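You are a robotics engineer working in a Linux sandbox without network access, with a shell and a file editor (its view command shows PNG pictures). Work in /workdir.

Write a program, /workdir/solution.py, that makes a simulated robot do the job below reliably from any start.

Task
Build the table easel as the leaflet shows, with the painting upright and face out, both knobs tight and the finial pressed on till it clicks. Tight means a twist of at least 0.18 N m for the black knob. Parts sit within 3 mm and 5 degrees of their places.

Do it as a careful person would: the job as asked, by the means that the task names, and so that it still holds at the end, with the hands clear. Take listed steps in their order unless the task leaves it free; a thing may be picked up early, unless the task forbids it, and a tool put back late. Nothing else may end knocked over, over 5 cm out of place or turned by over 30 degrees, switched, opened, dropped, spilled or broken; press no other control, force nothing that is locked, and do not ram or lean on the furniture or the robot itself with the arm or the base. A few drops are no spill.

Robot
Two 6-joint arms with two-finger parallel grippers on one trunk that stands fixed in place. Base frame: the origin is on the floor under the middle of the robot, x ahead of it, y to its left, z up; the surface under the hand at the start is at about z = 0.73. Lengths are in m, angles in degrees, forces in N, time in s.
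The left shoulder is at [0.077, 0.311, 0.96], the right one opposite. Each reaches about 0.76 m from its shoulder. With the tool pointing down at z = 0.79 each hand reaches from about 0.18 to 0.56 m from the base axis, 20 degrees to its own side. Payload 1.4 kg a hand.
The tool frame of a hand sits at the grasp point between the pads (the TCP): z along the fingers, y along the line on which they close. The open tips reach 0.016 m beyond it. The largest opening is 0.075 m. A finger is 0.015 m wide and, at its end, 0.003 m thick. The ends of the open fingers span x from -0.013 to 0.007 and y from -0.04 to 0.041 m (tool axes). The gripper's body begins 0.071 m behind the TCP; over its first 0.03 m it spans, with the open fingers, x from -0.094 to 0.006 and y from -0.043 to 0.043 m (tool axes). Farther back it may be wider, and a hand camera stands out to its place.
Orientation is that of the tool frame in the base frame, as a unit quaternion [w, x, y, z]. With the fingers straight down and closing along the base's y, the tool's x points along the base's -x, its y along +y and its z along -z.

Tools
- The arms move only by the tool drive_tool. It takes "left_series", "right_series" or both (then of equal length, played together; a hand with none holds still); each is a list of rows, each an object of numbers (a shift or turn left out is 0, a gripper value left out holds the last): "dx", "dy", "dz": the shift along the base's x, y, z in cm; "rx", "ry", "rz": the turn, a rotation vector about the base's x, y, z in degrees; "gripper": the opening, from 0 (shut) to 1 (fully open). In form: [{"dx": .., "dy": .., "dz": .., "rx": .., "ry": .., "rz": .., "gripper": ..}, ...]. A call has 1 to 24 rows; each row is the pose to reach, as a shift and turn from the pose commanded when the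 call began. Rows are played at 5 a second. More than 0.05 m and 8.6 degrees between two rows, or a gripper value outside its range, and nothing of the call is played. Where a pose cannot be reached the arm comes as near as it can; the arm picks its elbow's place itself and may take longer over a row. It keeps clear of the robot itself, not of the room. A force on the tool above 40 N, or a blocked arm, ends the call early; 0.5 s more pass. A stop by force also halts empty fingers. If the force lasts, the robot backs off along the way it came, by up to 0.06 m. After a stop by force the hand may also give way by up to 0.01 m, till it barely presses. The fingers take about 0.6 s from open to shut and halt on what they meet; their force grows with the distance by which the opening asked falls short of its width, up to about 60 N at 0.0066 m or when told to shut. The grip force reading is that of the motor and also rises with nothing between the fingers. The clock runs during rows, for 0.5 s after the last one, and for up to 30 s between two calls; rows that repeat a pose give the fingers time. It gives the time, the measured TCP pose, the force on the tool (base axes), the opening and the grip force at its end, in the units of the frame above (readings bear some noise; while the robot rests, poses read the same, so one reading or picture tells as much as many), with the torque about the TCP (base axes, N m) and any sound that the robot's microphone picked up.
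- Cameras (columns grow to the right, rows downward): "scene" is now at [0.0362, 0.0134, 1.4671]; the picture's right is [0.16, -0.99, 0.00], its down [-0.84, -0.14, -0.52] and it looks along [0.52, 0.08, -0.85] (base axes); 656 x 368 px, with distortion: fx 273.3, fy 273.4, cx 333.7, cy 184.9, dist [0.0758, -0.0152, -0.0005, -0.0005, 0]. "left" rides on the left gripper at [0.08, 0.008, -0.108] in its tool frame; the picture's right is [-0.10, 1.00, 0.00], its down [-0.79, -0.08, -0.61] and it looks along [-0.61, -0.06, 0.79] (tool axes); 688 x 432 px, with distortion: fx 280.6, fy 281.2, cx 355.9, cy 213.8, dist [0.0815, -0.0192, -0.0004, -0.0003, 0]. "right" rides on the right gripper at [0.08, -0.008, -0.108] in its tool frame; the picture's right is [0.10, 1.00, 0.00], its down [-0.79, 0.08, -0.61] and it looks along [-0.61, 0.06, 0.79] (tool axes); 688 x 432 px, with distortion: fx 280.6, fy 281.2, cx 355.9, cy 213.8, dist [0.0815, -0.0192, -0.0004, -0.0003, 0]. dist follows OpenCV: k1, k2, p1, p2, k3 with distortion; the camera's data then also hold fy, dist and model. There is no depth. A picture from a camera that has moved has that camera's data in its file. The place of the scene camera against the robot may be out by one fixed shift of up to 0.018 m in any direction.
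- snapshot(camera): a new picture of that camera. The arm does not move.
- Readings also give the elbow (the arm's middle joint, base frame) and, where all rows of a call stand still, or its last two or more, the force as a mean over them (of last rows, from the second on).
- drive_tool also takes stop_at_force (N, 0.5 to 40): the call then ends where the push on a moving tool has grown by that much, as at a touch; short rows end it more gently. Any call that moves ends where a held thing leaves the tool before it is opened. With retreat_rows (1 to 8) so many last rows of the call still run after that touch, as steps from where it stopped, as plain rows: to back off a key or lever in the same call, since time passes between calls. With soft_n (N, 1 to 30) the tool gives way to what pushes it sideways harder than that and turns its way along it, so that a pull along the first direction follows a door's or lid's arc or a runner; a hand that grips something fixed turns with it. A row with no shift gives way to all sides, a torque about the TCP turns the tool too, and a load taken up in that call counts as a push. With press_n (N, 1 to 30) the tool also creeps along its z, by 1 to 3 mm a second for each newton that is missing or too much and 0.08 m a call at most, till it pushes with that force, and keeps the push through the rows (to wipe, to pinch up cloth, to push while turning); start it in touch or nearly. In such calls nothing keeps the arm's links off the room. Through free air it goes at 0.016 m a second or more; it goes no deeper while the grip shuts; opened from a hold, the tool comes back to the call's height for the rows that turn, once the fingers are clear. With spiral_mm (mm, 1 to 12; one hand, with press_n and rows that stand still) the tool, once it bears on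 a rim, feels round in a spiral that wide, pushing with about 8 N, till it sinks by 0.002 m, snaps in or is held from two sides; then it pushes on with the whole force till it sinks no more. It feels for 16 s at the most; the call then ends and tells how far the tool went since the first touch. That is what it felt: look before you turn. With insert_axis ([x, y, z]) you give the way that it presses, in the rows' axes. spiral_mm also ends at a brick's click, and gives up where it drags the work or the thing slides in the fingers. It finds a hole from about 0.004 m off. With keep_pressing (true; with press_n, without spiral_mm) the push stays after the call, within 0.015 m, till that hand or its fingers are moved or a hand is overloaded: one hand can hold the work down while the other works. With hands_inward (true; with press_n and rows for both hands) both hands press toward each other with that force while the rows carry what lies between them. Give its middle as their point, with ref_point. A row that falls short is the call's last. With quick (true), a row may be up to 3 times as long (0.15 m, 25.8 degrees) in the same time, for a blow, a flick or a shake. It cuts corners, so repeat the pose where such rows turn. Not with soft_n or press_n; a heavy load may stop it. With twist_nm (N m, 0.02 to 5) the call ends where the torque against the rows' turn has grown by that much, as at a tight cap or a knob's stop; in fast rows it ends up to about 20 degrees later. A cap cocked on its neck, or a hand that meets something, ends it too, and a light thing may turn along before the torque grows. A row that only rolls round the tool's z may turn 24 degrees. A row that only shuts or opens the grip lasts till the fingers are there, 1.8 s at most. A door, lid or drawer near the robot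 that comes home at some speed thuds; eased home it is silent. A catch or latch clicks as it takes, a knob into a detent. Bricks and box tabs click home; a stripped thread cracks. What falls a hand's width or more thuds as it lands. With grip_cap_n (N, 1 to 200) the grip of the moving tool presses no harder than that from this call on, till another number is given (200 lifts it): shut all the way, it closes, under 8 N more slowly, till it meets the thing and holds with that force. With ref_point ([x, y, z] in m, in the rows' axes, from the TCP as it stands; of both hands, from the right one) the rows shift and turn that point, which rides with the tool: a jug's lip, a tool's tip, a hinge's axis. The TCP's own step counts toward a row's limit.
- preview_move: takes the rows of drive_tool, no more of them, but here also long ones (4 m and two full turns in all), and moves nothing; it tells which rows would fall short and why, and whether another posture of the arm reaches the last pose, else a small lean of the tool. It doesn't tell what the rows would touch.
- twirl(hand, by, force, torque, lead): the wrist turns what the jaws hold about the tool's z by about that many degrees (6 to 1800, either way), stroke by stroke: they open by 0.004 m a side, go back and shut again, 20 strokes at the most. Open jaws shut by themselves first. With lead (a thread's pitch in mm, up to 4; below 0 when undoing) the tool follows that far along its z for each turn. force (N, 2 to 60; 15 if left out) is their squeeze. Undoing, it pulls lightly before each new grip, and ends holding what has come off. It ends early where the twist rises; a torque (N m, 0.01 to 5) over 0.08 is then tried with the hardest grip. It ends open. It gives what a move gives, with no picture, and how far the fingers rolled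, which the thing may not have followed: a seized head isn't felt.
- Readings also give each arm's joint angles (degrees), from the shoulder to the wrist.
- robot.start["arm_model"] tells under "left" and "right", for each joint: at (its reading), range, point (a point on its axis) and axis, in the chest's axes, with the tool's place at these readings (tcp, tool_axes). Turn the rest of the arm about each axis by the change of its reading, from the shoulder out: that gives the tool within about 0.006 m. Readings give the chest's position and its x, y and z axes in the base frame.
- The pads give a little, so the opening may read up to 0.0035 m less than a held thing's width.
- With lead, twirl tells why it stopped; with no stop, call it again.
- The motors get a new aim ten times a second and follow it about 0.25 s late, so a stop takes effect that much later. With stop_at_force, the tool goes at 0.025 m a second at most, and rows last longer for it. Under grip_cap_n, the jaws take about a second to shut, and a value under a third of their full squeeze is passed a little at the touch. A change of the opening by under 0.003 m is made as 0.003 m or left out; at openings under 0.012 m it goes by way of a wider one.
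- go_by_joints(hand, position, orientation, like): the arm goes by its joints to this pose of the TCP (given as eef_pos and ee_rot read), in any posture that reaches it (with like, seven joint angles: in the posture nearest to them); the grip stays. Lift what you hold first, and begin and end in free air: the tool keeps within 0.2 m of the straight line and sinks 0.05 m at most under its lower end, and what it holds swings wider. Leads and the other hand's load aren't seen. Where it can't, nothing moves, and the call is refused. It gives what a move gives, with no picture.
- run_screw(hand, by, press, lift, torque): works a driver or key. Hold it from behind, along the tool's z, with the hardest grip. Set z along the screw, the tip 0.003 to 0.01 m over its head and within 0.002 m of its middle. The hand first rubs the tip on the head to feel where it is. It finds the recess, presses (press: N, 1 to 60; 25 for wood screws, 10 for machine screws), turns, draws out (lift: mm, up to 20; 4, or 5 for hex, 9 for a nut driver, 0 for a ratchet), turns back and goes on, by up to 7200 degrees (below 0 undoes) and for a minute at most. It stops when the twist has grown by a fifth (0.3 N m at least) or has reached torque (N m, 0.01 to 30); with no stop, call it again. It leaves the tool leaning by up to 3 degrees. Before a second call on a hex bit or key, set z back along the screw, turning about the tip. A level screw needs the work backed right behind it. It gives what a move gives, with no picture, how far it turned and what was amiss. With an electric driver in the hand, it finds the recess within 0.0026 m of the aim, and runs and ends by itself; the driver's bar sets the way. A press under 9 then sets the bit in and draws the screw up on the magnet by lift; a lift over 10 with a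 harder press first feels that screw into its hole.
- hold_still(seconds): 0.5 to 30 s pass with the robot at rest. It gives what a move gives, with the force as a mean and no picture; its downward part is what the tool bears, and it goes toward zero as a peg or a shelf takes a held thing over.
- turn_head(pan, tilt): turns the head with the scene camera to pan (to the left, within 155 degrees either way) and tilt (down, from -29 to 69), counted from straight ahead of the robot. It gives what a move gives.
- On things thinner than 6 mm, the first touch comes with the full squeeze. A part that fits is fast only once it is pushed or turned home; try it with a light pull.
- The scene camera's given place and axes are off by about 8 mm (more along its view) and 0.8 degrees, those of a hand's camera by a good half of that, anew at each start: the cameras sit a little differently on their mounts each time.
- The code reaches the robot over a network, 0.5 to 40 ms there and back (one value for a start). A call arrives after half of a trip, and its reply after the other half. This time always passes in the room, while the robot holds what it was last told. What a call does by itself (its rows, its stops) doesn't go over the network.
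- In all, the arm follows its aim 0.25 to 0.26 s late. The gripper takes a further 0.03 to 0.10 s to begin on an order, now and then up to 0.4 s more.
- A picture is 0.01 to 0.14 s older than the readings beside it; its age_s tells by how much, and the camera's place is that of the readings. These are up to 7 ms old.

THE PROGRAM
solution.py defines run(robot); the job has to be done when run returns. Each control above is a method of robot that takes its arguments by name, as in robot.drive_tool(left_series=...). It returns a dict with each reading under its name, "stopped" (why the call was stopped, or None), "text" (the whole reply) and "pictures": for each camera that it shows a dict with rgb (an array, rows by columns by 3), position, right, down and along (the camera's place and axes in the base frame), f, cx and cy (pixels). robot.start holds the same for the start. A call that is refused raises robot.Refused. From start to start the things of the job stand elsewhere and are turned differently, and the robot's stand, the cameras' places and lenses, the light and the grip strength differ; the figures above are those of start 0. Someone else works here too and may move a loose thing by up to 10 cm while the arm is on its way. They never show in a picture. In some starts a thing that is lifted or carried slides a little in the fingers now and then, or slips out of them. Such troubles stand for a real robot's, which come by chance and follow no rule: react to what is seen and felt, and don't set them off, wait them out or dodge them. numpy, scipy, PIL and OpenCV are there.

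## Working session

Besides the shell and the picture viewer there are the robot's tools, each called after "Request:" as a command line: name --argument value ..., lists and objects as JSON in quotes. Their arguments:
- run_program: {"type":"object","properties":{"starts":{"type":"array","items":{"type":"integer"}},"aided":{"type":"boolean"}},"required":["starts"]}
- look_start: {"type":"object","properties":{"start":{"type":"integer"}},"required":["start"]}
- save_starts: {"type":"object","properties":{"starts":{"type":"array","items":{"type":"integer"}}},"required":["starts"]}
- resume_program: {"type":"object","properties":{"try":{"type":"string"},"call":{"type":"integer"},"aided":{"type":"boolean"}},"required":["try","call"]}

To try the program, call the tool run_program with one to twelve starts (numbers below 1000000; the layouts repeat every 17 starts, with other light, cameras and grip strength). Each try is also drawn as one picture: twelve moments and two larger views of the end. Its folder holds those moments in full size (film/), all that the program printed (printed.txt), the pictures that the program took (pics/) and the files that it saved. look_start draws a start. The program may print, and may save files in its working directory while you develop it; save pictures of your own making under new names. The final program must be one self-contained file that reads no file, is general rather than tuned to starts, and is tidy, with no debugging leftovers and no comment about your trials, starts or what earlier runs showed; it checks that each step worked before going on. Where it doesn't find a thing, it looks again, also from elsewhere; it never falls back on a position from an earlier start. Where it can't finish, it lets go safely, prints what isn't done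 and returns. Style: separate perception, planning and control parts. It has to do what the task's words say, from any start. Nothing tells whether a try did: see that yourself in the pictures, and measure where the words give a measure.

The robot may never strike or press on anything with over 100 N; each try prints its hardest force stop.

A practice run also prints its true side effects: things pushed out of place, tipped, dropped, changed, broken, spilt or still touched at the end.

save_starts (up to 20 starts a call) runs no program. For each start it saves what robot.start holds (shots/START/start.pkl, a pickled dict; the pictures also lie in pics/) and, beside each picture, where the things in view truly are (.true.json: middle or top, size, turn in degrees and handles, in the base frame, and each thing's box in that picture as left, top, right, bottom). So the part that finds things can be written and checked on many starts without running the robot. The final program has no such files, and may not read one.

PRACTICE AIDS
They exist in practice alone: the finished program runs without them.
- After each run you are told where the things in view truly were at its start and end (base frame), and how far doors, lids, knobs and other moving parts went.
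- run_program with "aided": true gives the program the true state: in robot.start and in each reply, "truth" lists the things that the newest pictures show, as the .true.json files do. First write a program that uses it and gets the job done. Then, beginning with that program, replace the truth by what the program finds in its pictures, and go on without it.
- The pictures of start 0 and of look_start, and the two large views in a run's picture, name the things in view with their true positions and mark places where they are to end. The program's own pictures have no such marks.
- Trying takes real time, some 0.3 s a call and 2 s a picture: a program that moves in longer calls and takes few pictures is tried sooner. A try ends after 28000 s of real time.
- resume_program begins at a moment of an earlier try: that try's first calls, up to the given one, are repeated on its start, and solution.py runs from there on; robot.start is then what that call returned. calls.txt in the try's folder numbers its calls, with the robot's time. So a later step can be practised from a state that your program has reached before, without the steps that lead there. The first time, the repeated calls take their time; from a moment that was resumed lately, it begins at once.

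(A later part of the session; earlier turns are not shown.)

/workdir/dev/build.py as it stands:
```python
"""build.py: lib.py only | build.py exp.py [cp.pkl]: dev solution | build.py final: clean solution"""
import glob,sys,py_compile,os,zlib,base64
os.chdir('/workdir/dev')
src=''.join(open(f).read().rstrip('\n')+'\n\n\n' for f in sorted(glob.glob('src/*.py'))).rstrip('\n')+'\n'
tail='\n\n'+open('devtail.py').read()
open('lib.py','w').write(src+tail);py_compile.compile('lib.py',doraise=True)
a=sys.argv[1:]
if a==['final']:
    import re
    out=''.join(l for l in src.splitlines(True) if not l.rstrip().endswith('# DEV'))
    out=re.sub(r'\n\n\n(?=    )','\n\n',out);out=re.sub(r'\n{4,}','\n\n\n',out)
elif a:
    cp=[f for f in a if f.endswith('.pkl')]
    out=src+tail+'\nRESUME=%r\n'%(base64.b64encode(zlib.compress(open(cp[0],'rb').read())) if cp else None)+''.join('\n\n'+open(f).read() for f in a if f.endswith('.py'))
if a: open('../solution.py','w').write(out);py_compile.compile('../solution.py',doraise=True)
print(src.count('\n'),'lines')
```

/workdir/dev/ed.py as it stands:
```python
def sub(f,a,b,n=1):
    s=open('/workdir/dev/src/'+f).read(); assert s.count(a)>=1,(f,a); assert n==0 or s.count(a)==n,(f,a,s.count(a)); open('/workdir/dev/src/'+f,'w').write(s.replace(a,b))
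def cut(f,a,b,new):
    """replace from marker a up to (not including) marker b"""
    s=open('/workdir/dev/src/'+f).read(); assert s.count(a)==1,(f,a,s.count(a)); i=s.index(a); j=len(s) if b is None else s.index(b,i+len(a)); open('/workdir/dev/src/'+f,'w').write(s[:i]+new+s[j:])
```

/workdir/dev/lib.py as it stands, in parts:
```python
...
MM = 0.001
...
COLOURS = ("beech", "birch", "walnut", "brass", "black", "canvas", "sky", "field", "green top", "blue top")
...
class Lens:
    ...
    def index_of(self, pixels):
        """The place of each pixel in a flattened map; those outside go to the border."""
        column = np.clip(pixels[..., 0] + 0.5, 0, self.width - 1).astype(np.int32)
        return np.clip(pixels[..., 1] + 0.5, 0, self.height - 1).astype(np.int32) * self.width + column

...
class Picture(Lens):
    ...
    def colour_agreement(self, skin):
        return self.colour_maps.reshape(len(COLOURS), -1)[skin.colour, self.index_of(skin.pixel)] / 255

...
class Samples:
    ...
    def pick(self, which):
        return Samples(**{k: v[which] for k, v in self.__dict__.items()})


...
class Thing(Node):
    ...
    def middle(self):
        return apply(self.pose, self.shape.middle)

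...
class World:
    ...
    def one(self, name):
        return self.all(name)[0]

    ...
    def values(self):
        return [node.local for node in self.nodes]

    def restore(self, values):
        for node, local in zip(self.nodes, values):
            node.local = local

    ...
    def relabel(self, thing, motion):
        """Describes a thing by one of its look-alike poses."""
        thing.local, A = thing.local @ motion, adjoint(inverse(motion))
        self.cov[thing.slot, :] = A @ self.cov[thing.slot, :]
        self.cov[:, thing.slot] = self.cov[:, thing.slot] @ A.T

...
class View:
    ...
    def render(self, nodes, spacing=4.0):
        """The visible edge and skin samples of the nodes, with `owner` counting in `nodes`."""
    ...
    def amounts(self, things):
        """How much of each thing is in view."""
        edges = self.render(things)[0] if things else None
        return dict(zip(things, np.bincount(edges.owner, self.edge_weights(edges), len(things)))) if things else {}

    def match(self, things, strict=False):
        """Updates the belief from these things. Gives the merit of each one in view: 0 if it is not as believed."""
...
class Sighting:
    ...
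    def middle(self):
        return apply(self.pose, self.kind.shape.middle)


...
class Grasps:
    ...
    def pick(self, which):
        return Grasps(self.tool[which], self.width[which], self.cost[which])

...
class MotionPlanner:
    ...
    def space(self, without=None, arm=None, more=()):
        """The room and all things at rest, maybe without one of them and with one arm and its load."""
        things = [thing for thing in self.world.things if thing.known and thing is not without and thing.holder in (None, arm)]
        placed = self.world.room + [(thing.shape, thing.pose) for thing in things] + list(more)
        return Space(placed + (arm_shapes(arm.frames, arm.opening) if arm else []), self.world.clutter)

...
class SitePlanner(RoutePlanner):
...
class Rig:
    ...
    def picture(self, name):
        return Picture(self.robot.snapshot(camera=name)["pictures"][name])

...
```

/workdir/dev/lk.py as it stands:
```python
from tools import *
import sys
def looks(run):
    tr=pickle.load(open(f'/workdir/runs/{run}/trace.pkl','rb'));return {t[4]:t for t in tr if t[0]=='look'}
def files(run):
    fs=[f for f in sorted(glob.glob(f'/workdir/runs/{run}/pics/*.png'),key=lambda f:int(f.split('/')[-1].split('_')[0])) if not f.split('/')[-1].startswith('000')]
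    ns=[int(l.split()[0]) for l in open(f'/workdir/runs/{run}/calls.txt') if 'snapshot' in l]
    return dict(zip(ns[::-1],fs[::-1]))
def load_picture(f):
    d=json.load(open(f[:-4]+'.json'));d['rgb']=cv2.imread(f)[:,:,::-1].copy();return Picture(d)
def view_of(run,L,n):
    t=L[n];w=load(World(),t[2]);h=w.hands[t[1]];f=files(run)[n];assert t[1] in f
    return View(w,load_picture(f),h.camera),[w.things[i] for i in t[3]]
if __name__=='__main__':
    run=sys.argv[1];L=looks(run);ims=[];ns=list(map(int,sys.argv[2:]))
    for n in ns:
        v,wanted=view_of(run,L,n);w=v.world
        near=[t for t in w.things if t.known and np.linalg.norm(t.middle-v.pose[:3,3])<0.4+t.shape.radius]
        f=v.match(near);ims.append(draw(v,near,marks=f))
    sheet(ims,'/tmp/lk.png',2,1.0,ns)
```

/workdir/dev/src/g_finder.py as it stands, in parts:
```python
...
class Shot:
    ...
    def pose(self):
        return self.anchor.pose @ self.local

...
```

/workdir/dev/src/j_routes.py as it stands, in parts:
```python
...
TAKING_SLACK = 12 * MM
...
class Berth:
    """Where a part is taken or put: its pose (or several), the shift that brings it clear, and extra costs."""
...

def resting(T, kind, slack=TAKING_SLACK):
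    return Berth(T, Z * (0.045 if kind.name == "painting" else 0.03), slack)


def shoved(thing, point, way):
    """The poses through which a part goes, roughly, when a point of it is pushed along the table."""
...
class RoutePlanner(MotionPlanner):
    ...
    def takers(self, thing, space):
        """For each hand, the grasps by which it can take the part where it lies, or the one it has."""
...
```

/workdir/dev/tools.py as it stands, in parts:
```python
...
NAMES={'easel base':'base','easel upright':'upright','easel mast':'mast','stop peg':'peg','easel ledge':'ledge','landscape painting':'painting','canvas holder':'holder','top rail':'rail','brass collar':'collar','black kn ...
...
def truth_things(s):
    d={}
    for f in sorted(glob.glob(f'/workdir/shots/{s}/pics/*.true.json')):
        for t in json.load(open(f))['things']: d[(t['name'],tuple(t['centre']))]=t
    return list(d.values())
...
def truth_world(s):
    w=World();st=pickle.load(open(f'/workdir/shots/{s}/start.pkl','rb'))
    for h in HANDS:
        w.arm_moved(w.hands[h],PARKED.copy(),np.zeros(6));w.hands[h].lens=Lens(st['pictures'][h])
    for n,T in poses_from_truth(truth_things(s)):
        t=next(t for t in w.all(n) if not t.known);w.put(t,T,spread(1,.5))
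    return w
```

View /tmp/pw.png

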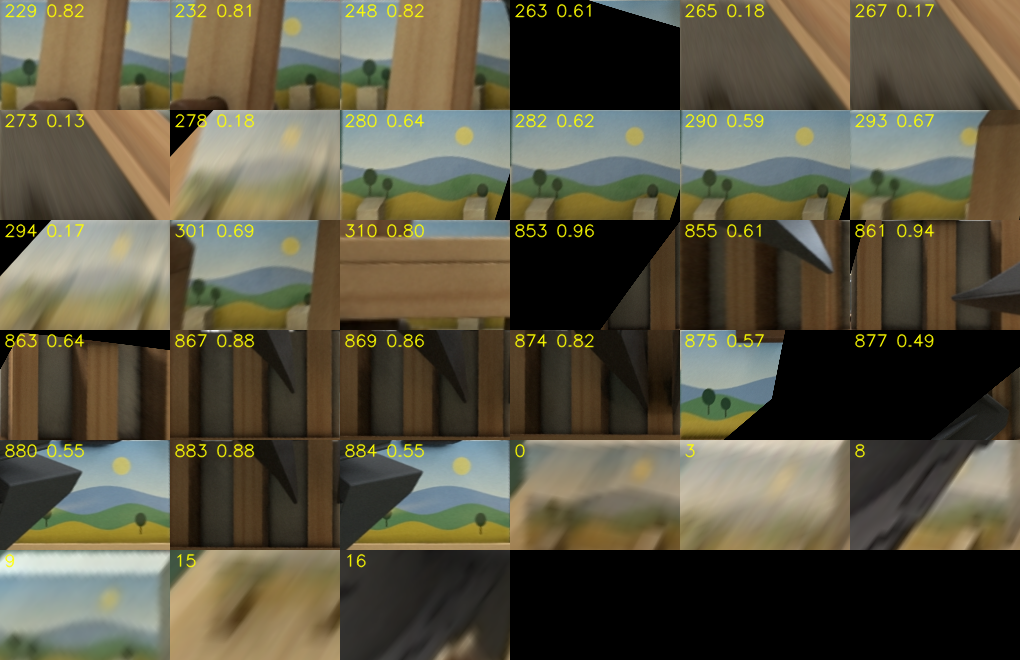

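```bash
cd /workdir/dev; cat > pw2.py <<'E'
from lk import *
for run in sys.argv[1:]:
    L=looks(run)
    for n in L:
        v,wanted=view_of(run,L,n)
        w=v.world;p=w.one('painting')
        if v.amounts([p])[p]<5: continue
        v.match([t for t in w.things if t.known and np.linalg.norm(t.middle-v.pose[:3,3])<0.4+t.shape.radius])
        _,skin=v.render([p]); skin=skin.pick(np.abs(skin.local[:,1])>7.5*MM)
        if len(skin)<8: continue
        _,g,b=np.log(v.picture.rgb.reshape(-1,3)[v.picture.index_of(skin.pixel)]+8.0).T
        low,high=((g-b)[s*(skin.local[:,2]-55*MM)>20*MM] for s in(-1,1))
        ag=v.picture.colour_agreement(skin); by={COLOURS[c]:round(float(ag[skin.colour==c].mean()),2) for c in set(skin.colour)}
        out=[];val=w.values();cov=w.cov.copy()
        for M in p.kind.ways_round:
            w.relabel(p,M);_,sk=v.render([p]);out.append(v.picture.colour_agreement(sk).mean());w.restore(val);w.cov=cov.copy()
        print(n,np.sign(skin.local[0,1]),len(low),len(high),'%.2f'%(np.median(low)-np.median(high)),by,np.round(out,2))
print(np.diagonal(p.kind.ways_round,0,1,2))
E
python pw2.py 029_start20 030_start20 2>&1 | grep -v -i -E "warn|ret =|return _"; sed -n '/^class Shot/,/^class Ground/p' src/g_finder.py | head -60; sed -n '/    def verify\|    def refine\|    def run/,/^class Finder/p' src/g_finder.py
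```

```text
248 -1.0 6 4 0.69 {'sky': 0.88, 'field': 0.92} [0.83 0.17 0.01 0.32]
280 -1.0 18 25 0.81 {'canvas': 0.94, 'sky': 0.94, 'field': 0.92} [0.94 0.37 0.24 0.28]
282 -1.0 17 21 0.82 {'sky': 0.96, 'field': 0.9} [0.94 0.33 0.26 0.29]
290 -1.0 14 19 0.87 {'sky': 0.95, 'field': 0.89} [0.93 0.3  0.27 0.35]
293 -1.0 16 23 0.81 {'sky': 0.94, 'field': 0.81} [0.89 0.33 0.09 0.35]
301 -1.0 15 22 0.65 {'sky': 0.94, 'field': 0.87} [0.91 0.26 0.03 0.21]
853 1.0 9 0 nan {'canvas': 0.32} [0.32 0.   0.39 0.  ]
855 1.0 4 0 nan {'canvas': 0.25} [0.39 0.3  0.3  0.31]
861 1.0 4 7 0.01 {'canvas': 0.83} [0.83 0.   0.77 0.  ]
863 1.0 4 4 0.02 {'canvas': 0.85} [0.85 0.   0.8  0.  ]
867 1.0 8 5 0.02 {'canvas': 0.13} [0.13 0.   0.06 0.  ]
869 1.0 7 8 0.04 {'canvas': 0.03} [0.03 0.   0.05 0.  ]
874 1.0 5 2 0.05 {'canvas': 0.04} [0.04 0.   0.04 0.  ]
875 -1.0 7 14 0.98 {'sky': 0.98, 'field': 0.78} [0.92 0.32 0.21 0.21]
880 -1.0 14 0 nan {'field': 0.61} [0.61 0.03 0.02 0.1 ]
883 1.0 8 5 0.01 {'canvas': 0.07} [0.07 0.   0.03 0.  ]
884 -1.0 14 0 nan {'field': 0.61} [0.61 0.03 0.02 0.12]
[[ 1.  1.  1.  1.]
 [ 1. -1. -1.  1.]
 [-1.  1. -1.  1.]
 [-1. -1.  1.  1.]]
class Shot:
    """A picture that is kept for searching, with its camera's pose against a thing that lies still."""

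    def __init__(self, view, anchor):
        self.picture, self.anchor, self.local = view.picture, anchor, inverse(anchor.pose) @ view.pose
        self.from_afar = view.camera is view.world.head
        arms = [pair for node, pair in zip(*view.scene()) if isinstance(node, Hand)]
        self.unseen = grown(self.picture.silhouette(arms), 4) | grown(self.cover([(MOUNT, np.eye(4))]), 2)
        self.unseen[[0, -1]] = self.unseen[:, [0, -1]] = True
        self.open = ~self.unseen

    @property
    def pose(self):
        return self.anchor.pose @ self.local

    def cover(self, placed, colours=None):
        back = inverse(self.pose)
        return self.picture.silhouette([(shape, back @ T) for shape, T in placed], colours)

    def claim(self, things, sought):
        """Leaves open the pixels that show none of these things, or a flat one in another colour than the sought shape's."""
        flat, others = ([(thing.shape, thing.pose) for thing in things if thing.kind.lies_flat == is_flat] for is_flat in (True, False))
        self.open = ~self.unseen & ~grown(self.cover(others) | self.cover(flat, [COLOURS[k] for k in sought.colours]), 1)

    def spots(self, shape, count, random):
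        """Rays through open pixels of a shape's colours, mostly from patches that are not much larger than it."""
        colour = self.picture.colour_maps[shape.colours].max(0) / np.float32(255)
        size = round(4 * shape.radius * self.picture.focal[0] / (1.3 * (self.pose[2, 3] - TABLE_Z)))
        chance = np.cumsum((colour > 0.6) * self.open * (1.05 - cv2.blur(colour, (size, size))) ** 3, dtype=float)
        row, column = np.divmod(np.searchsorted(chance, random.random(count) * chance[-1]), self.picture.width)
        return self.picture.rays(np.c_[column, row]) @ self.pose[:3, :3].T

    def likeness(self, shape, poses, slack, most):
        """For each pose, how much of the shape is in view, and how well (0 to 1) it agrees with the picture."""
        picture, (edges, skin), T = self.picture, probes_of(shape, most), inverse(self.pose) @ poses
        middle = T[:, :3] @ np.r_[shape.middle, 1]
        some = np.flatnonzero((middle[:, 2] > 0.05) & picture.inside(picture.project(middle), -30))
        R, t = T[some, :3, :3].astype(np.float32), T[some, :3, 3:].astype(np.float32)
        eye = -np.sum(R * t, 1)

        def placed(samples):
            point = R @ samples.point + t
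            index = picture.index_of(picture.project(point.transpose(0, 2, 1)))
            return point, index, self.open.take(index)

        def facing(samples, normal):
            return eye @ normal - np.sum(samples.point * normal, 0)

        point, index, seen = placed(edges)
        a, b, run = facing(edges, edges.face_a) > 0, facing(edges, edges.face_b) > 0, R @ edges.run
        depth = np.maximum(point[:, 2], 0.02)
        du, dv = ((run[:, k] - point[:, k] * run[:, 2] / depth) / depth for k in (0, 1))
        length = np.hypot(du, dv) * (seen & ((a != b) | (a & edges.sharp))) * np.float32(picture.focal[0] / 4)
        layer = np.rint(np.arctan2(-du, dv) * np.float32(DIRECTIONS / math.pi)).astype(np.int32) % DIRECTIONS
        edge_share = np.sum(length * picture.evidence_at(index, layer, slack), 1) / (length.sum(1) + 0.5)
        _, index, seen = placed(skin)
        area = np.maximum(facing(skin, skin.normal), 0) * seen
        colour_share = np.sum(area * picture.evidence_at(index, DIRECTIONS + skin.colour, slack // 2), 1) / (area.sum(1) + 0.1)
        amount, merit = np.zeros((2, len(poses)))
        amount[some], merit[some] = length.sum(1), 0.55 * edge_share + 0.45 * colour_share
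    def run(self, hints=()):
        """The likeliest poses, best first."""
        count = 4000 if self.shape.radius < 40 * MM else 9000
        guesses = np.concatenate([self.first_guesses(shot, count // len(self.shots)) for shot in self.shots]
                                 + [self.offspring(self.guess_at(T)[None], 2 * self.pixel, 100) for T in hints])
        if not len(guesses):
            return []
        score = self.judge(guesses, 4, 48)[0]
        for slack, step, breeders, most in self.ROUNDS:
            apart = 1.5 * max(step, 2) * self.pixel
            ends = self.poses(guesses)[:, :3, 2 if self.kind.is_round else 0] * self.shape.radius / 2
            parents = guesses[distinct(np.c_[guesses[:, :3], ends, guesses[:, 6]], score, apart, breeders) + self.rivals(guesses, score)]
            guesses = self.offspring(parents, step * self.pixel, 900)
            score, amount, merit = self.judge(guesses, slack, most)
        close = (amount > 6) & (merit > 0.4) & ~np.array([[shot.from_afar] for shot in self.shots])
        merit = np.sum(amount * merit, 0) / (amount.sum(0) + 1)
        best = self.rivals(guesses, score)
        return [Sighting(self.kind, T, merit[k], close[:, k].sum()) for k, T in zip(best, self.poses(guesses[best]))]


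class Finder:
```

```bash
cd /workdir/runs; grep -l slipped */log.txt */printed.txt | tr '\n' ' '; grep -h "slipped" */printed.txt | sort | uniq -c; sed -n '/STEP ledge/,$p' 027_start25/log.txt | grep -v -E "outlook|ways|overview|head #|look (left|right) #[0-9]+ [0-9]+ bad: .* \[\]$" | cut -c1-200 | head -50; cat ../dev/src/i_motion.py
```

```text
026_start1/log.txt 026_start2/log.txt 027_start22/log.txt 015_start0/printed.txt 018_start2/printed.txt 019_start6/printed.txt 021_start1/printed.txt 021_start11/printed.txt 026_start1/printed.txt 026_start2/printed.txt 027_start22/printed.txt       1  116.3 MISSING the base slipped out of the fingers
      1  153.6 MISSING the mast slipped out of the fingers
      1  206.9 MISSING the upright slipped out of the fingers
      1  218.3 MISSING the upright slipped out of the fingers
      1  884.4 MISSING the holder slipped out of the fingers
      1 left upright: the upright slipped out of the fingers
      2 mast: the mast slipped out of the fingers
      1 painting: the painting slipped out of the fingers
 501.9 STEP ledge
 501.9  route ledge 14.7 left table [38.  7.  7.] [-0.26 -0.97  0.  ] [ 0. -0.  1.] [0.239, -0.069, 0.763]
 516.4   look left #265 3 bad: [] [('ledge', 0.79, '[0.3 -0.4 0.7|0.2 0.0 -0.0]')]
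 518.5   look left #267 2 bad: [] [('ledge', 0.7, '[-1.0 0.5 0.0|0.2 0.0 0.1]')]
 523.0 SETBACK the left arm did not get where it was sent
 523.0 STEP ledge
 523.0  route ledge 14.7 left table [28.  9.  7.] [-0.13 -0.99  0.  ] [ 0. -0. -1.] [0.283, 0.189, 0.763]
 535.9   look left #274 2 bad: [] [('ledge', 0.87, '[-8.9 3.4 -3.2|-3.4 -0.7 -3.5]')]
 538.0   look left #276 2 bad: [] [('ledge', 0.79, '[0.1 -0.2 -0.8|-0.6 0.1 -0.3]')]
 541.9   reach [0.5 -4.3 -0.5|0.9 0.2 -0.0]
 545.5   reach [0.9 -4.0 -0.4|0.8 0.2 0.1]
 549.3   reach [-0.3 -4.7 0.4|1.2 -0.0 0.0]
 553.0   reach [0.8 -3.7 -0.9|0.9 0.3 -0.1]
 553.9   grip 0.0 0.014 40.9
 557.2 SETBACK the ledge is not where it was
 557.2 STEP ledge
 599.0   find ledge 630,550 0.72/5; ledge 607,582 0.56/5; ledge 669,498 0.55/5;
 599.0   find
 599.0  route ledge 30.7 left shove [[0.54, 0.594, 0.752], [0.582, 0.626, 0.752]]
 613.3 SETBACK the ledge had to be pushed within reach
 613.3 STEP ledge
 658.2   find ledge 647,557 0.75/5; ledge 661,518 0.56/5; ledge 632,594 0.50/5;
 658.2   find
 658.2  route ledge 30.8 left shove [[0.678, 0.457, 0.76], [0.66, 0.506, 0.76]]
 672.8 SETBACK the ledge had to be pushed within reach
 672.8 STEP ledge
 709.4   find ledge 633,601 0.75/5; ledge 609,661 0.59/5; ledge 646,563 0.56/5;
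 709.4   find
 709.4  route ledge 31.0 left shove [[0.616, 0.51, 0.756], [0.666, 0.528, 0.756]]
 723.3 SETBACK the ledge had to be pushed within reach
 723.3 STEP ledge
 757.7   find ledge 654,612 0.75/5; ledge 679,579 0.55/5; ledge 631,644 0.52/5;
 757.7   find
 757.7  route ledge 31.2 left shove [[0.657, 0.528, 0.748], [0.7, 0.559, 0.748]]
 772.5 SETBACK the ledge had to be pushed within reach
 772.5 STEP ledge
 809.3   find ledge 669,628 0.74/5; ledge 668,592 0.57/5; ledge 719,590 0.57/5;
 809.3   find
 809.3 SETBACK no hand can reach the ledge
 809.3 CHECKPOINT 392 end
 809.3 FINAL mast [-0.1 -0.1 0.0|-0.4 0.1 0.4] 0.8
 809.3 FINAL left upright [-0.2 -0.1 0.3|-0.4 0.1 0.4] 0.8
 809.3 FINAL right upright [-0.1 -0.2 0.3|-0.4 0.1 0.2] 0.7
 809.3 FINAL left peg [0.3 0.1 0.8|-0.3 0.2 0.2] 0.8
 809.3 FINAL right peg [-0.4 0.0 -0.2|-0.4 0.2 0.1] 0.6
# ======================================================================
# Planning, part 2: paths, and places from which to look
# ======================================================================

PARKED = np.array([-23, 0, 92, 78, 90, -20]) * DEG
RAISED = np.array([0, -20, 85, 55, 90, 0]) * DEG
JOINT_REACH = np.array([0.45, 0.5, 0.4, 0.28, 0.22, 0.13])
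LEEWAY = 18 * MM


class Setback(Exception):
    """Something did not go as planned; the message tells what."""


class Stopped(Setback):
    """The robot has ended a call early."""


class Missing(Setback):
    def __init__(self, thing, what="is not where it was"):
        super().__init__(f"the {thing.kind.name} {what}")
        self.thing = thing


class Slipped(Missing):
    def __init__(self, thing):
        super().__init__(thing, "slipped out of the fingers")


def join_trees(ends, targets, advance):
    """Grows a tree of ways from each end toward the targets, till they meet; gives the whole way."""
    trees = [[[end]] for end in ends]

    def grow(tree, target):
        way = tree[np.linalg.norm(([way[-1] for way in tree] - target) * JOINT_REACH, axis=1).argmin()]
        tree.append(way + [advance(way[-1], target)])
        return tree[-1]

    for k, target in enumerate([ends[1], *targets]):
        first = grow(trees[k % 2], target)
        second = grow(trees[1 - k % 2], first[-1])
        if second[-1] is first[-1]:
            return (first + second[-2::-1])[::1 - 2 * (k % 2)]
    return None


def straightened(way, is_free):
    """Leaves out corners of a way, and draws the others in."""
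    way = list(way)
    for share in (0.5, 0.25, 0.25, 0.0):
        k = 1
        while k < len(way) - 1:
            if is_free(way[k - 1], way[k + 1]):
                del way[k]
                continue
            for pull in ((way[k - 1] + way[k + 1]) / 2, way[k - 1], way[k + 1]) if share else ():
                corner = way[k] + share * (pull - way[k])
                if is_free(way[k - 1], corner) and is_free(corner, way[k + 1]):
                    way[k] = corner
            k += 1
    return np.array(way)


class MotionPlanner:
    def __init__(self, world):
        self.world = world
        self.random = np.random.default_rng(0)

    def space(self, without=None, arm=None, more=()):
        """The room and all things at rest, maybe without one of them and with one arm and its load."""
        things = [thing for thing in self.world.things if thing.known and thing is not without and thing.holder in (None, arm)]
        placed = self.world.room + [(thing.shape, thing.pose) for thing in things] + list(more)
        return Space(placed + (arm_shapes(arm.frames, arm.opening) if arm else []), self.world.clutter)

    def body(self, hand):
        """The balls of a hand and of what it holds."""
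        held = self.world.held_by(hand)
        return np.concatenate([hand_balls(hand.opening)] + ([place_balls(held.local, held.kind.balls)] if held else []))

    def clearance(self, hand, q, space, table=True):
        return space.clearance(arm_balls(hand.frames_at(q), self.body(hand)), table=table)

    def detours(self, hand, start, goal, count):
        """Postures to go by: the two ends lifted and drawn back, and others between and around them."""
        normal = self.random.normal
        tools = tool_at(hand.name, np.array([start, goal]))[self.random.integers(2, size=count)]
        back = np.abs(normal(size=(count, 1))) * 0.06 * tools[:, :3, 2]
        aside = np.c_[normal(size=(count, 2)) * 0.04, np.abs(normal(size=count)) * 0.2]
        tools[:, :3, 3] += aside * self.random.random((count, 1)) - back
        between = start + self.random.random((count, 1)) * (goal - start)
        between += self.random.random((count, 1)) * (RAISED - between) * (0, 1, 1, 0.5, 0.5, 0) + normal(size=(count, 6)) * 18 * DEG
        postures = np.r_[joints_for(hand.name, tools), between]
        return self.random.permutation(postures[joint_room(postures) > 3 * DEG])

    def path(self, hand, goal):
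        """Postures between which the arm can go straight to the goal, clear of everything, or None."""
        if not np.all(np.isfinite(goal)):
            raise Setback(f"the {hand.name} arm cannot reach that far")
        space = self.space(arm=self.world.other(hand))
        ends = np.array([hand.q, goal])
        at_ends = self.clearance(hand, ends, space)

        def advance(a, b, leeway):
            """The farthest posture on the straight way from a to b that the arm gets to."""
            postures = np.linspace(a, b, 2 + int(np.abs(a - b) @ JOINT_REACH / 0.012))
            away = np.linalg.norm((postures[:, None] - ends) * JOINT_REACH, axis=2)
            needed = np.minimum((at_ends - 1.5 * MM + 5 * leeway * away).min(1), leeway)
            for k in range(0, len(postures), 14):
                blocked = self.clearance(hand, postures[k:k + 14], space) <= needed[k:k + 14]
                if blocked.any():
                    return postures[max(k + blocked.argmax() - 3, 0)]
            return b

        for count, leeway in ((40, 1.5 * LEEWAY), (150, LEEWAY), (200, 0.7 * LEEWAY), (300, 0.45 * LEEWAY)):
            way = join_trees(ends, self.detours(hand, *ends, count), functools.partial(advance, leeway=leeway))
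            if way is not None:
                return straightened(way, lambda a, b: advance(a, b, leeway) is b)[1:]
        return None

    def way_out(self, hand, length):
        """The pose to which an open hand best draws back from what it has let go."""
        tool, space = hand.pose, self.space(arm=self.world.other(hand))
        x, _, z = tool[:3, :3].T
        ways = unit([-z, -z + 0.5 * x, -z - 0.5 * x, -z + 0.6 * Z, -z + 2 * Z, Z])
        for share in (1, 0.7, 0.45):
            tools = np.array([[shift(*way * share * length * t) @ tool for t in (0.2, 0.4, 0.7, 1)] for way in ways])
            good = np.flatnonzero(joint_room(hand.rough_joints(tools)).min(1) > min(2 * DEG, joint_room(hand.q) - 0.7 * DEG))
            if len(good):
                gaps = space.clearance(arm_balls(hand.frames_for(tools[good]), self.body(hand)), 0.01)
                return tools[good[np.argmax(gaps.min(1) + 0.2 * gaps.mean(1) + 1.5 * MM * (good == 0))], -1]
        return tool

    def in_the_way(self, hand, tools):
        """Whether the other arm is too near to where this one would be with its tool at some poses."""
        other, frames = self.world.other(hand), hand.frames_for(np.array(tools))
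        balls = arm_balls(frames[np.isfinite(frames).all((1, 2, 3))], self.body(hand))
        return Space(arm_shapes(other.frames, other.opening)).clearance(balls, table=False).min(initial=1) < LEEWAY

    def outlooks(self, hand, focus, space, distances, count):
        """Free postures, unlike each other, in which the hand's camera has the focus in plain sight."""
        tries = 6000
        toward = unit(self.random.normal(size=(tries, 3)))
        toward[:, 2] = np.abs(toward[:, 2])
        distance = self.random.uniform(*distances, (tries, 1))
        aside = np.c_[self.random.uniform(-0.5, 0.5, tries), self.random.uniform(-0.5, -0.1, tries), np.ones(tries)]
        cameras = frame(-toward, self.random.normal(size=(tries, 3)), focus + toward * distance) @ inverse(frame(aside, X))
        postures = hand.rough_joints(cameras @ inverse(hand.camera.local))
        good = np.flatnonzero(joint_room(postures) > 5 * DEG)[:900]
        sight = focus + toward[good, None] * np.linspace(0.045, distance[good, 0], 10, axis=1)[..., None]
        good = good[space.clearance(np.concatenate([sight, np.zeros(sight.shape[:2] + (1,))], 2), clutter=False) > 3 * MM]
        good = good[self.clearance(hand, postures[good], space) > 1.4 * LEEWAY] if len(good) else good
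        effort = distance[good, 0] + 0.05 * np.linalg.norm((postures[good] - hand.q) * JOINT_REACH, axis=1)
        return postures[good[distinct(toward[good], -effort, 0.3, count)]]

    def best_outlook(self, hand, nodes, focus, doubt, space, distances=(0.13, 0.27)):
        """The posture whose picture of the nodes would leave the least doubt(covariance), and that doubt."""
        now, best = hand.q, (None, math.inf)
        for posture in [now] + list(self.outlooks(hand, focus, space, distances, 14)):
            hand.q = posture
            view = View(self.world, hand.lens, hand.camera)
            view.aim(spread(0.7, 0.15))
            left = doubt(view.promise(nodes)) * (1 + 0.3 * np.linalg.norm((posture - now) * JOINT_REACH))
            best = min(best, (posture, left), key=lambda pair: pair[1])
        hand.q = now
        return best

    def sight(self, lens, camera, unseen, points):
        """How well (0 to 1) a camera at that pose sees each point, and from which direction."""
        local = apply(inverse(camera), points)
        way, distance = unit(camera[:3, 3] - points), np.linalg.norm(local, axis=1)
        pixels = lens.project(local)
        seen = (local[:, 2] > 0.05) & lens.inside(pixels, 20) & ~unseen.take(lens.index_of(pixels))
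        for thing in self.world.things:
            if thing.known and apply(thing.pose, thing.shape.corners)[:, 2].max() > TABLE_Z + 0.045:
                back = inverse(thing.pose)
                seen &= ~thing.shape.hides(apply(back, camera[:3, 3]), apply(back, points))
        return seen * np.clip(way[:, 2] / 0.8, 0, 1) * np.minimum(0.3 / distance, 1) ** 2, way

    def best_overview(self, hand, points, shots):
        """The posture whose picture adds the most to what the shots show of some points, and how much that is."""
        earlier = [self.sight(shot.picture, shot.pose, shot.unseen, points) for shot in shots]
        fingers = grown(hand.lens.silhouette(hand_shapes(inverse(hand.camera.local), hand.opening)[:3]), 12)

        def gain(posture):
            quality, way = self.sight(hand.lens, hand.frames_at(posture)[6] @ hand.camera.local, fingers, points)
            for seen, before in earlier:
                quality = quality * (1 - seen * (0.5 + 0.5 * np.exp(-np.sum((way - before) ** 2, 1) / 0.4 ** 2)))
            return quality.sum() / (1 + 0.15 * np.linalg.norm((posture - hand.q) * JOINT_REACH))

        need = np.prod([1 - 0.6 * seen for seen, _ in earlier], 0) * np.exp(-np.linalg.norm(points - hand.shoulder.pose[:3, 3], axis=1) / 0.15)
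        space = self.space(arm=self.world.other(hand))
        postures = [posture for focus in self.random.choice(points, 4, p=need / need.sum())
                    for posture in self.outlooks(hand, focus, space, (0.22, 0.42), 30)]
        return max(((posture, gain(posture)) for posture in postures), key=lambda pair: pair[1], default=(None, 0.0))
```

```bash
cd /workdir/dev; cat src/h_space.py src/j_site.py; sed -n '/^FINGER\|^def finger\|^def make_finger/,$p' src/c2_robot.py | head -75; cat site3.py
```

```text
# ======================================================================
# Planning, part 1: obstacles and grasps
# ======================================================================

class Space:
    """The obstacles of one moment, from (shape, pose) pairs and maybe the clutter."""

    def __init__(self, placed, clutter=None):
        self.solids, self.clutter = [], clutter
        for shape, T in placed:
            for solid in shape.solids:
                corners, normals = apply(T, solid.corners), solid.planes[:, :3] @ T[:3, :3].T
                self.solids.append((corners.min(0), corners.max(0), normals.T.astype(np.float32),
                                    (solid.planes[:, 3] - normals @ T[:3, 3]).astype(np.float32)))

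    def clearance(self, balls, enough=0.03, table=True, clutter=True):
        """For each set of balls (... x m x 4), about how far it is from any obstacle, up to `enough`."""
        flat = balls.reshape(-1, 4).astype(np.float32)
        x, y, z, r = np.ascontiguousarray(flat.T)
        gap = np.minimum(z - r - TABLE_Z, enough) if table else np.full(len(r), enough)
        if clutter and self.clutter:
            gap = np.minimum(gap, self.clutter.gaps(x, y, z) - r)
        reach = r + enough
        lows, highs = (x - reach, y - reach, z - reach), (x + reach, y + reach, z + reach)
        least, most = np.array([a.min(initial=9) for a in lows]), np.array([a.max(initial=-9) for a in highs])
        for low, high, normals, offsets in self.solids:
            if np.any(least > high) or np.any(most < low):
                continue
            near = np.flatnonzero((lows[2] < high[2]) & (lows[1] < high[1]) & (highs[1] > low[1]))
            near = near[(lows[0][near] < high[0]) & (highs[0][near] > low[0]) & (highs[2][near] > low[2])]
            gap[near] = np.minimum(gap[near], (flat[near, :3] @ normals + offsets).max(1, initial=-9) - r[near])
        return gap.reshape(balls.shape[:-1]).min(-1)


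@dataclass(eq=False)
class Grasps:
    """Parallel arrays: the tool's pose in the part's axes, the width gripped, and a cost."""
    tool: np.ndarray
    width: np.ndarray
    cost: np.ndarray

    def __len__(self):
        return len(self.cost)

    def pick(self, which):
        return Grasps(self.tool[which], self.width[which], self.cost[which])

    def costing(self, cost):
        """Those with a finite cost, cheapest first."""
        return Grasps(self.tool, self.width, cost).pick(np.argsort(cost)[:np.isfinite(cost).sum()])

    @property
    def traits(self):
        return np.c_[self.tool[:, :3, 3] / 0.03, self.tool[:, :3, 2] / 0.35, self.tool[:, :3, 1] / 0.5]

    def variety(self, count):
        """Some of the cheapest ones, no two of them much alike."""
        return self.pick(np.array(distinct(self.traits, -self.cost, 1.0, count), int))

    def moved(self, motions):
        """Each of them after each of the motions."""
        tools = (motions[None] @ self.tool[:, None]).reshape(-1, 4, 4)
        return Grasps(tools, np.repeat(self.width, len(motions)), np.repeat(self.cost, len(motions)))


# Where on the pad a grip's middle may lie (x and z in mm), and at what cost.
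PAD_SPOTS = ((-5, 2, 0.0), (-3, 7, 0.25), (-1, 10.5, 0.7), (0, 13, 1.1), (3, 12.8, 1.3))


@functools.cache
def grasps_of(kind):
    """All the ways in which a hand can hold that kind of part."""
    tools, widths, costs = [], [], []
    own = Space([(kind.shape, np.eye(4))])
    for middle, axis, width, cost in kind.grips:
        start = frame(axis, X if abs(axis[2]) > 0.9 else Z, np.multiply(middle, MM))
        for flip, (x, z, pad_cost) in itertools.product((1,) if kind.is_round and axis[2] == 0 else (1, -1), PAD_SPOTS):
            around = np.array([start @ turn_z(a) @ turn_x(flip * 90 * DEG) @ turn_y(90 * DEG) @ at_mm(-x, 0, -z)
                               for a in np.arange(0, 360, 7.5) * DEG])
            balls = place_balls(around, hand_balls((width + 8) * MM))
            fits = own.clearance(balls, table=False) > 2 * MM
            tools += list(around[fits])
            widths += [width * MM] * fits.sum()
            costs += [cost + pad_cost] * fits.sum()
    return Grasps(np.array(tools), np.array(widths), np.array(costs))


# ======================================================================
# Planning, part 4: where to stand the base, so that the short arms reach every step
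# ======================================================================

CHANGE_OF_HANDS, CHANGE_OF_GRIP = 3.0, 6.0


class SitePlanner(RoutePlanner):
    def free_sites(self):
        base = self.world.one("base")
        sites = np.array([shift(x, y, TABLE_Z) @ turn_z(yaw) for x in np.arange(0.26, 0.45, 0.02)
                          for y in np.arange(-0.24, 0.25, 0.03) for yaw in np.arange(0, 360, 12) * DEG])
        rim = np.c_[base.shape.skin[:360:3], np.zeros(120)]
        sites = sites[self.space(without=base).clearance(place_balls(sites, rim), table=False) > 0.02]
        return sites[np.linalg.norm(sites[:, :2, 3], axis=1) < 0.47]

    def fetching_costs(self, kind):
        """For each hand and each grasp, what it would cost to get such a part held that way."""
        grasps, costs = grasps_of(kind), []
        for thing in self.world.all(kind.name):
            direct = np.array([self.rate(hand, kind, grasps, resting(thing.pose, kind), self.space(without=thing)).min(0)
                               for hand in self.world.hands.values()])
            passed = np.where(np.isfinite(direct[::-1].min(1, keepdims=True)) & kind.passable, CHANGE_OF_HANDS, CHANGE_OF_GRIP)
            costs.append(np.minimum(direct, passed))
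        return dict(zip(self.world.hands.values(), grasps.cost + np.mean(costs, 0)))

    def reach_costs(self, step, sites, fetching):
        """About what a step would cost at each site, judged by the easel's own parts and the arms' reach."""
        easel, kind, all_grasps = shift(z=TABLE_Z) @ EASEL, step.kind, grasps_of(step.kind)
        berth = goal_of(step, easel)
        built = Space([(earlier.kind.shape, easel @ earlier.place) for earlier in STEPS[:STEPS.index(step)]])
        tools = berth.pose @ kind.alike()[:, None] @ all_grasps.tool
        gap = np.full(tools.shape[:2], np.inf)
        for (before, after, slack), across in itertools.product(berth.stations, np.unique(all_grasps.width)):
            some = (all_grasps.width == across) & (gap > MM)
            balls = place_balls(before @ tools[some] @ after, hand_balls(across + slack)[::-4])
            gap[some] = np.minimum(gap[some], built.clearance(balls, 0.012))
        tightness = np.where(gap > MM, gap_cost(np.maximum(gap, 0)), np.inf)
        best = np.full(len(sites), np.inf)
        for hand, cost in fetching.items():
            traits = all_grasps.traits
            chosen = np.unique(np.concatenate([
                distinct(traits, -(own + tightness.min(0)), 1.0, 12 if kind.is_round else 50) for own in (cost, all_grasps.cost)]))
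            chosen = chosen[np.isfinite(tightness.min(0)[chosen])]
            on_table = (sites @ shift(z=-TABLE_Z))[:, None, None]
            room = np.min([joint_room(hand.rough_joints(on_table @ (before @ tools[:, chosen] @ after)))
                           for before, after, _ in berth.stations[:3]], 0)
            costs = np.where(room > 6 * DEG, room_cost(room) + tightness[:, chosen], np.inf)
            best = np.minimum(best, (berth.weigh(tools[:, chosen], costs) + cost[chosen]).min((1, 2)))
        return best

    def rehearse(self, site):
        """What the routes of all steps would cost with the base at a site."""
        before, waiting, total = self.world.values(), list(self.world.things), 0.0
        try:
            for step in STEPS:
                goal = goal_of(step, site @ EASEL) if step.hosts else resting(site, step.kind)
                thing, route = self.easiest([thing for thing in waiting if thing.kind is step.kind], goal)
                thing.local = site @ EASEL @ step.place
                waiting.remove(thing)
                total += route.cost
                note("   ", step.name, "%.1f" % route.cost, route.hand.name, route.then)  # DEV
        except Setback as setback:
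            note("   ", setback)  # DEV
            total += 100 * len(waiting)
        self.world.restore(before)
        return total

    def site(self):
        """The best pose for the base."""
        sites = self.free_sites()
        costs = np.zeros(len(sites))
        for name in ("ledge", "knob", "peg", "painting", "finial", "upright", "mast", "holder", "rail", "collar"):
            fetching = self.fetching_costs(KINDS[name])
            for step in (step for step in STEPS if step.kind.name == name):
                costs += np.minimum(np.concatenate([self.reach_costs(step, sites, fetching)]), 30)
                hopeful = np.argsort(costs)[:max(150, len(costs) // 2)]
                sites, costs = sites[hopeful], costs[hopeful]
        traits = np.c_[sites[:, :2, 3] / 0.04, sites[:, :2, 0] / 0.3]
        best = (math.inf, None)
        for count, k in enumerate(distinct(traits, -costs, 1.0, 12)):
            note("  site", sites[k, :2, 3], round(heading(sites[k]) / DEG), "%.1f" % costs[k])  # DEV
            best = min(best, (self.rehearse(sites[k]), sites[k]), key=lambda pair: pair[0])
            if best[0] < costs[k] + 6 or (best[0] < 100 and count >= 3):
                break
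        return best[1]
FINGER = np.array([(-60.5, -80, 7.2, 2.95, 26.6), (-32.5, -49, 6.0, 2.16, 16.45),
                   (-10.5, -29.2, 5.9, 0.72, 7.36), (16.2, -6, 5.9, 0.0, 2.75)])


def make_finger(side):
    rings = [rectangle(x1 - x0, y1 - y0, z, (x0 + x1) / 2, side * (y0 + y1) / 2) for z, x0, x1, y0, y1 in FINGER]
    shape = Shape()
    for k in range(3):
        shape.body(rings[k:k + 2], ends=(0, int(k == 2)))
    x, _, z = (shape.start + shape.end).T / 2 / MM
    outward = (side * shape.face_a[:, 1] > 0.5) | (side * shape.face_b[:, 1] > 0.5)
    shape.trust[(z < -33) | ((x < -5) & (z < 10) & outward)] = 0
    return shape.block(104, 27, -75, -54, -44, side * 15, trust=0)


FINGER_SHAPES = {side: make_finger(side) for side in (1, -1)}
HAND_SHAPE = Shape().block(106, 90, -92, -63, -44).block(58, 58, -165, -92, -44).block(24, 30, -110, -92, -84)
CAMERA_SHAPE = Shape().block(104, 12, -126, -113, 32).block(34, 32, -132, -102, 86)
LINK_SHAPES = [(4, Shape().block(130, 66, -33, 33, -30)), (3, Shape().block(84, 70, -40, 50, -8)),
               (2, Shape().block(66, 66, 0, 245, -56)), (1, Shape().block(80, 90, -40, 305))]


def finger_balls():
    """Balls (x, y, z, radius) that fill the finger on the +y side, with its pad at y = 0."""
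    balls, z = [], 14.8
    while z > -58:
        x0, x1, y0, y1 = (np.interp(z, FINGER[:, 0], FINGER[:, k]) for k in range(1, 5))
        r = (y1 - y0) / 2
        for x in np.linspace(x0 + 1.2 * r, x1 - 0.9 * r, math.ceil((x1 - x0) / max(2 * r, 4.5))):
            balls.append((x, y0 + r, z, r))
        z -= max(1.5 * r, 4.0)
    balls += [(x, y, -61, 8) for x in (-89, -76, 0) for y in (9, 20)]
    return np.array(balls) * MM


FINGER_BALLS = finger_balls()
# The balls of the hand's body and of the links are a little too large, to keep these well clear.
BODY_BALLS = MM * np.add((0, 0, 0, 3),
    [(x, y, -78, 14) for x in np.linspace(-84, -5, 5) for y in (-31, -10, 10, 31)]
    + [(-84, 0, -98, 14)] + [(-44, 0, z, 29) for z in (-105, -125, -145)]
    + [(x, 0, -119, 8) for x in (-5, 10, 25, 40, 55, 68)] + [(85, y, -115, 15) for y in (-6, 6)])
LINK_BALLS = [(link, MM * np.add((0, 0, 0, 8), balls)) for link, balls in (
    (4, [(0, 0, 0, 38), (-40, 0, 0, 38), (-72, 0, 0, 38)]),
    (3, [(0, 0, 0, 46), (-35, 0, 36, 34)]),
    (2, [(-58, 0, z, 36) for z in (60, 105, 150, 195)]),
    (1, [(0, 0, z, 48) for z in (90, 150, 210)] + [(0, 0, 264, 62)]))]


def hand_balls(*openings):
    """Balls that fill the hand, with the fingers at each of the openings."""
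    fingers = [(FINGER_BALLS + (0, opening / 2, 0, 0)) * (1, side, 1, 1) for opening in openings for side in (1, -1)]
    return np.concatenate(fingers + [BODY_BALLS])


def place_balls(T, balls):
    """Balls (m x 4) moved by one pose or many: ... x m x 4."""
    centres = balls[:, :3] @ np.swapaxes(T[..., :3, :3], -1, -2) + T[..., None, :3, 3]
    return np.concatenate([centres, np.broadcast_to(balls[:, 3:], centres.shape[:-1] + (1,))], -1)


def arm_balls(frames, in_hand):
    return np.concatenate([place_balls(frames[..., 6, :, :], in_hand)]
                          + [place_balls(frames[..., link, :, :], balls) for link, balls in LINK_BALLS], -2)


def hand_shapes(tool, opening):
    """The (shape, pose) pairs of a hand: its two fingers, its body and its camera."""
    fingers = [(FINGER_SHAPES[side], tool @ shift(y=side * opening / 2)) for side in (1, -1)]
    return fingers + [(HAND_SHAPE, tool), (CAMERA_SHAPE, tool)]


def arm_shapes(frames, opening):
    return hand_shapes(frames[6], opening) + [(shape, frames[link]) for link, shape in LINK_SHAPES]


from tools import *
import sys,lib
for s in map(int,sys.argv[1:]):
    w=truth_world(s);P=SitePlanner(w);t0=time.time();L=[];lib.note=lambda *a:L.append(a);miss=[]
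    for t in w.things:
        if not t.known: miss.append(t.kind.name);w.put(t,shift(.45,w.one('board').pose[1,3]-0.03*len(miss),TABLE_Z+.006)@t.kind.rests[0],spread(1,1))
    n=len(P.free_sites());S=P.site();L.clear();c=P.rehearse(S);b=w.one('base').pose
    print(s,'base',b[:2,3],round(heading(b)/DEG),'n',n,miss,'site',S[:2,3],round(heading(S)/DEG),'%.0f %.0fs'%(c,time.time()-t0),'\n     ',' '.join(a[1].split()[-1][:4]+':'+a[2]+a[3][0]+{'goal':'','other hand':'H','table':'T','shove':'S'}[a[4]] if len(a)>2 else str(a[1]) for a in L),flush=True)
```

```bash
cd /workdir/dev; python - <<'E'
from ed import *
sub('j_routes.py','''def resting(T, kind, slack=TAKING_SLACK):
    return Berth(T, Z * (0.045 if kind.name == "painting" else 0.03), slack)
''','''def resting(T, kind, slack=TAKING_SLACK):
    """The berth of a part that lies somewhere. No finger goes under it."""
    return Berth(T, Z * (0.045 if kind.name == "painting" else 0.03), slack,
                 lambda tools, cost: np.where(np.abs(tools[..., 2, 1]) < 0.5, cost, np.inf))
''')
E
python build.py; cat > tk.py <<'E'
from tools import *
import sys
for s in range(17):
    w=truth_world(s);P=SitePlanner(w);out=[]
    tilt={NAMES.get(t['name']):t.get('tilt') for t in truth_things(s)}
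    for t in w.things:
        if t.known and t.kind.grips:
            k=P.takers(t,P.space(without=t));n=[len(g) for g in k.values()]
            if sum(n)<40: out.append('%s(%d,%d t%s)%s c%.1f'%(t.kind.name,*t.middle[:2]*1e3,tilt[t.kind.name],n,min([g.cost.min(initial=99) for g in k.values()])))
    print(s,*out,[t.kind.name for t in w.things if not t.known],flush=True)
E
python tk.py
```

```text
3612 lines
0 holder(630,-139 t180)[0, 21] c1.6 collar(539,-242 t0)[0, 35] c1.9 collar(565,-194 t0)[0, 35] c2.1 knob(592,-267 t0)[0, 19] c1.5 knob(436,-248 t0)[4, 31] c1.1 []
1 holder(630,-139 t180)[0, 20] c1.6 knob(485,-225 t0)[3, 31] c1.2 ['knob']
2 holder(680,-189 t180)[0, 13] c1.7 collar(542,-262 t0)[0, 37] c1.9 collar(423,-340 t0)[0, 13] c2.3 knob(556,-139 t0)[4, 31] c1.4 knob(651,-253 t0)[0, 7] c1.5 finial(591,-285 t83)[0, 26] c1.4 []
3 ledge(608,645 t0)[18, 0] c1.8 holder(637,-39 t180)[4, 10] c1.7 collar(515,-157 t0)[4, 22] c1.9 knob(588,20 t0)[8, 5] c1.5 knob(602,-116 t0)[1, 19] c1.5 []
4 holder(630,-239 t180)[0, 24] c1.6 collar(549,-368 t0)[0, 25] c2.0 knob(588,-324 t13)[0, 25] c1.4 []
5 holder(616,-142 t180)[0, 22] c1.6 collar(375,-220 t34)[4, 25] c2.1 knob(529,-233 t0)[0, 31] c1.2 knob(402,-357 t0)[0, 31] c1.1 finial(593,-281 t81)[0, 5] c2.2 []
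6 holder(680,-139 t180)[0, 12] c1.7 collar(426,-156 t0)[9, 20] c2.1 collar(468,-269 t0)[3, 32] c1.9 knob(466,-340 t0)[0, 27] c1.1 knob(629,-220 t0)[0, 10] c1.5 []
7 holder(630,-139 t180)[0, 21] c1.6 collar(466,-346 t0)[0, 31] c1.9 knob(417,-199 t0)[7, 28] c1.1 knob(600,-226 t0)[0, 21] c1.4 finial(540,-274 t83)[0, 35] c0.7 []
8 ledge(615,541 t14)[0, 0] c99.0 holder(624,-140 t180)[0, 22] c1.6 collar(546,-258 t0)[0, 29] c2.0 collar(400,-275 t0)[6, 27] c1.9 knob(467,-256 t0)[2, 24] c1.1 knob(406,-190 t0)[8, 31] c1.1 []
9 holder(627,-330 t180)[0, 25] c1.6 collar(553,-558 t0)[0, 15] c2.5 collar(419,-454 t0)[0, 28] c1.9 knob(416,-394 t0)[0, 32] c1.1 knob(492,-407 t0)[0, 32] c1.2 finial(551,-379 t83)[0, 39] c0.9 []
10 ledge(654,487 t6)[39, 0] c0.9 holder(680,-189 t180)[0, 13] c1.7 collar(424,-219 t30)[5, 28] c1.9 collar(434,-329 t30)[0, 36] c2.0 knob(608,-231 t0)[0, 19] c1.5 knob(585,-296 t0)[0, 26] c1.4 finial(633,-319 t83)[0, 8] c1.7 []
11 base(544,40 t0)[28, 3] c0.8 holder(680,-189 t180)[0, 13] c1.7 collar(540,-229 t0)[0, 36] c1.9 collar(560,-292 t0)[0, 37] c2.0 knob(545,-407 t0)[0, 22] c1.5 knob(635,-270 t0)[0, 16] c1.5 finial(636,-319 t83)[0, 0] c99.0 []
12 holder(633,-192 t180)[0, 22] c1.6 collar(497,-315 t0)[0, 25] c1.9 knob(564,-293 t0)[0, 30] c1.2 knob(393,-374 t0)[0, 32] c1.1 []
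13 holder(631,-226 t180)[0, 23] c1.6 collar(517,-285 t0)[0, 37] c1.9 knob(579,-288 t0)[0, 30] c1.3 knob(509,-456 t0)[0, 21] c1.3 []
14 holder(628,-126 t180)[0, 20] c1.6 collar(523,-228 t0)[0, 34] c1.9 knob(387,-221 t0)[6, 32] c1.1 knob(448,-358 t0)[0, 29] c1.2 ['collar']
15 holder(630,-39 t180)[4, 12] c1.7 collar(539,-30 t20)[13, 22] c2.2 knob(561,17 t0)[12, 7] c1.5 finial(562,-282 t81)[0, 36] c0.9 []
16 holder(612,-143 t180)[0, 22] c1.6 collar(485,-237 t0)[1, 37] c1.9 knob(546,-99 t0)[6, 29] c1.4 finial(488,-299 t82)[0, 0] c99.0 ['knob']
```

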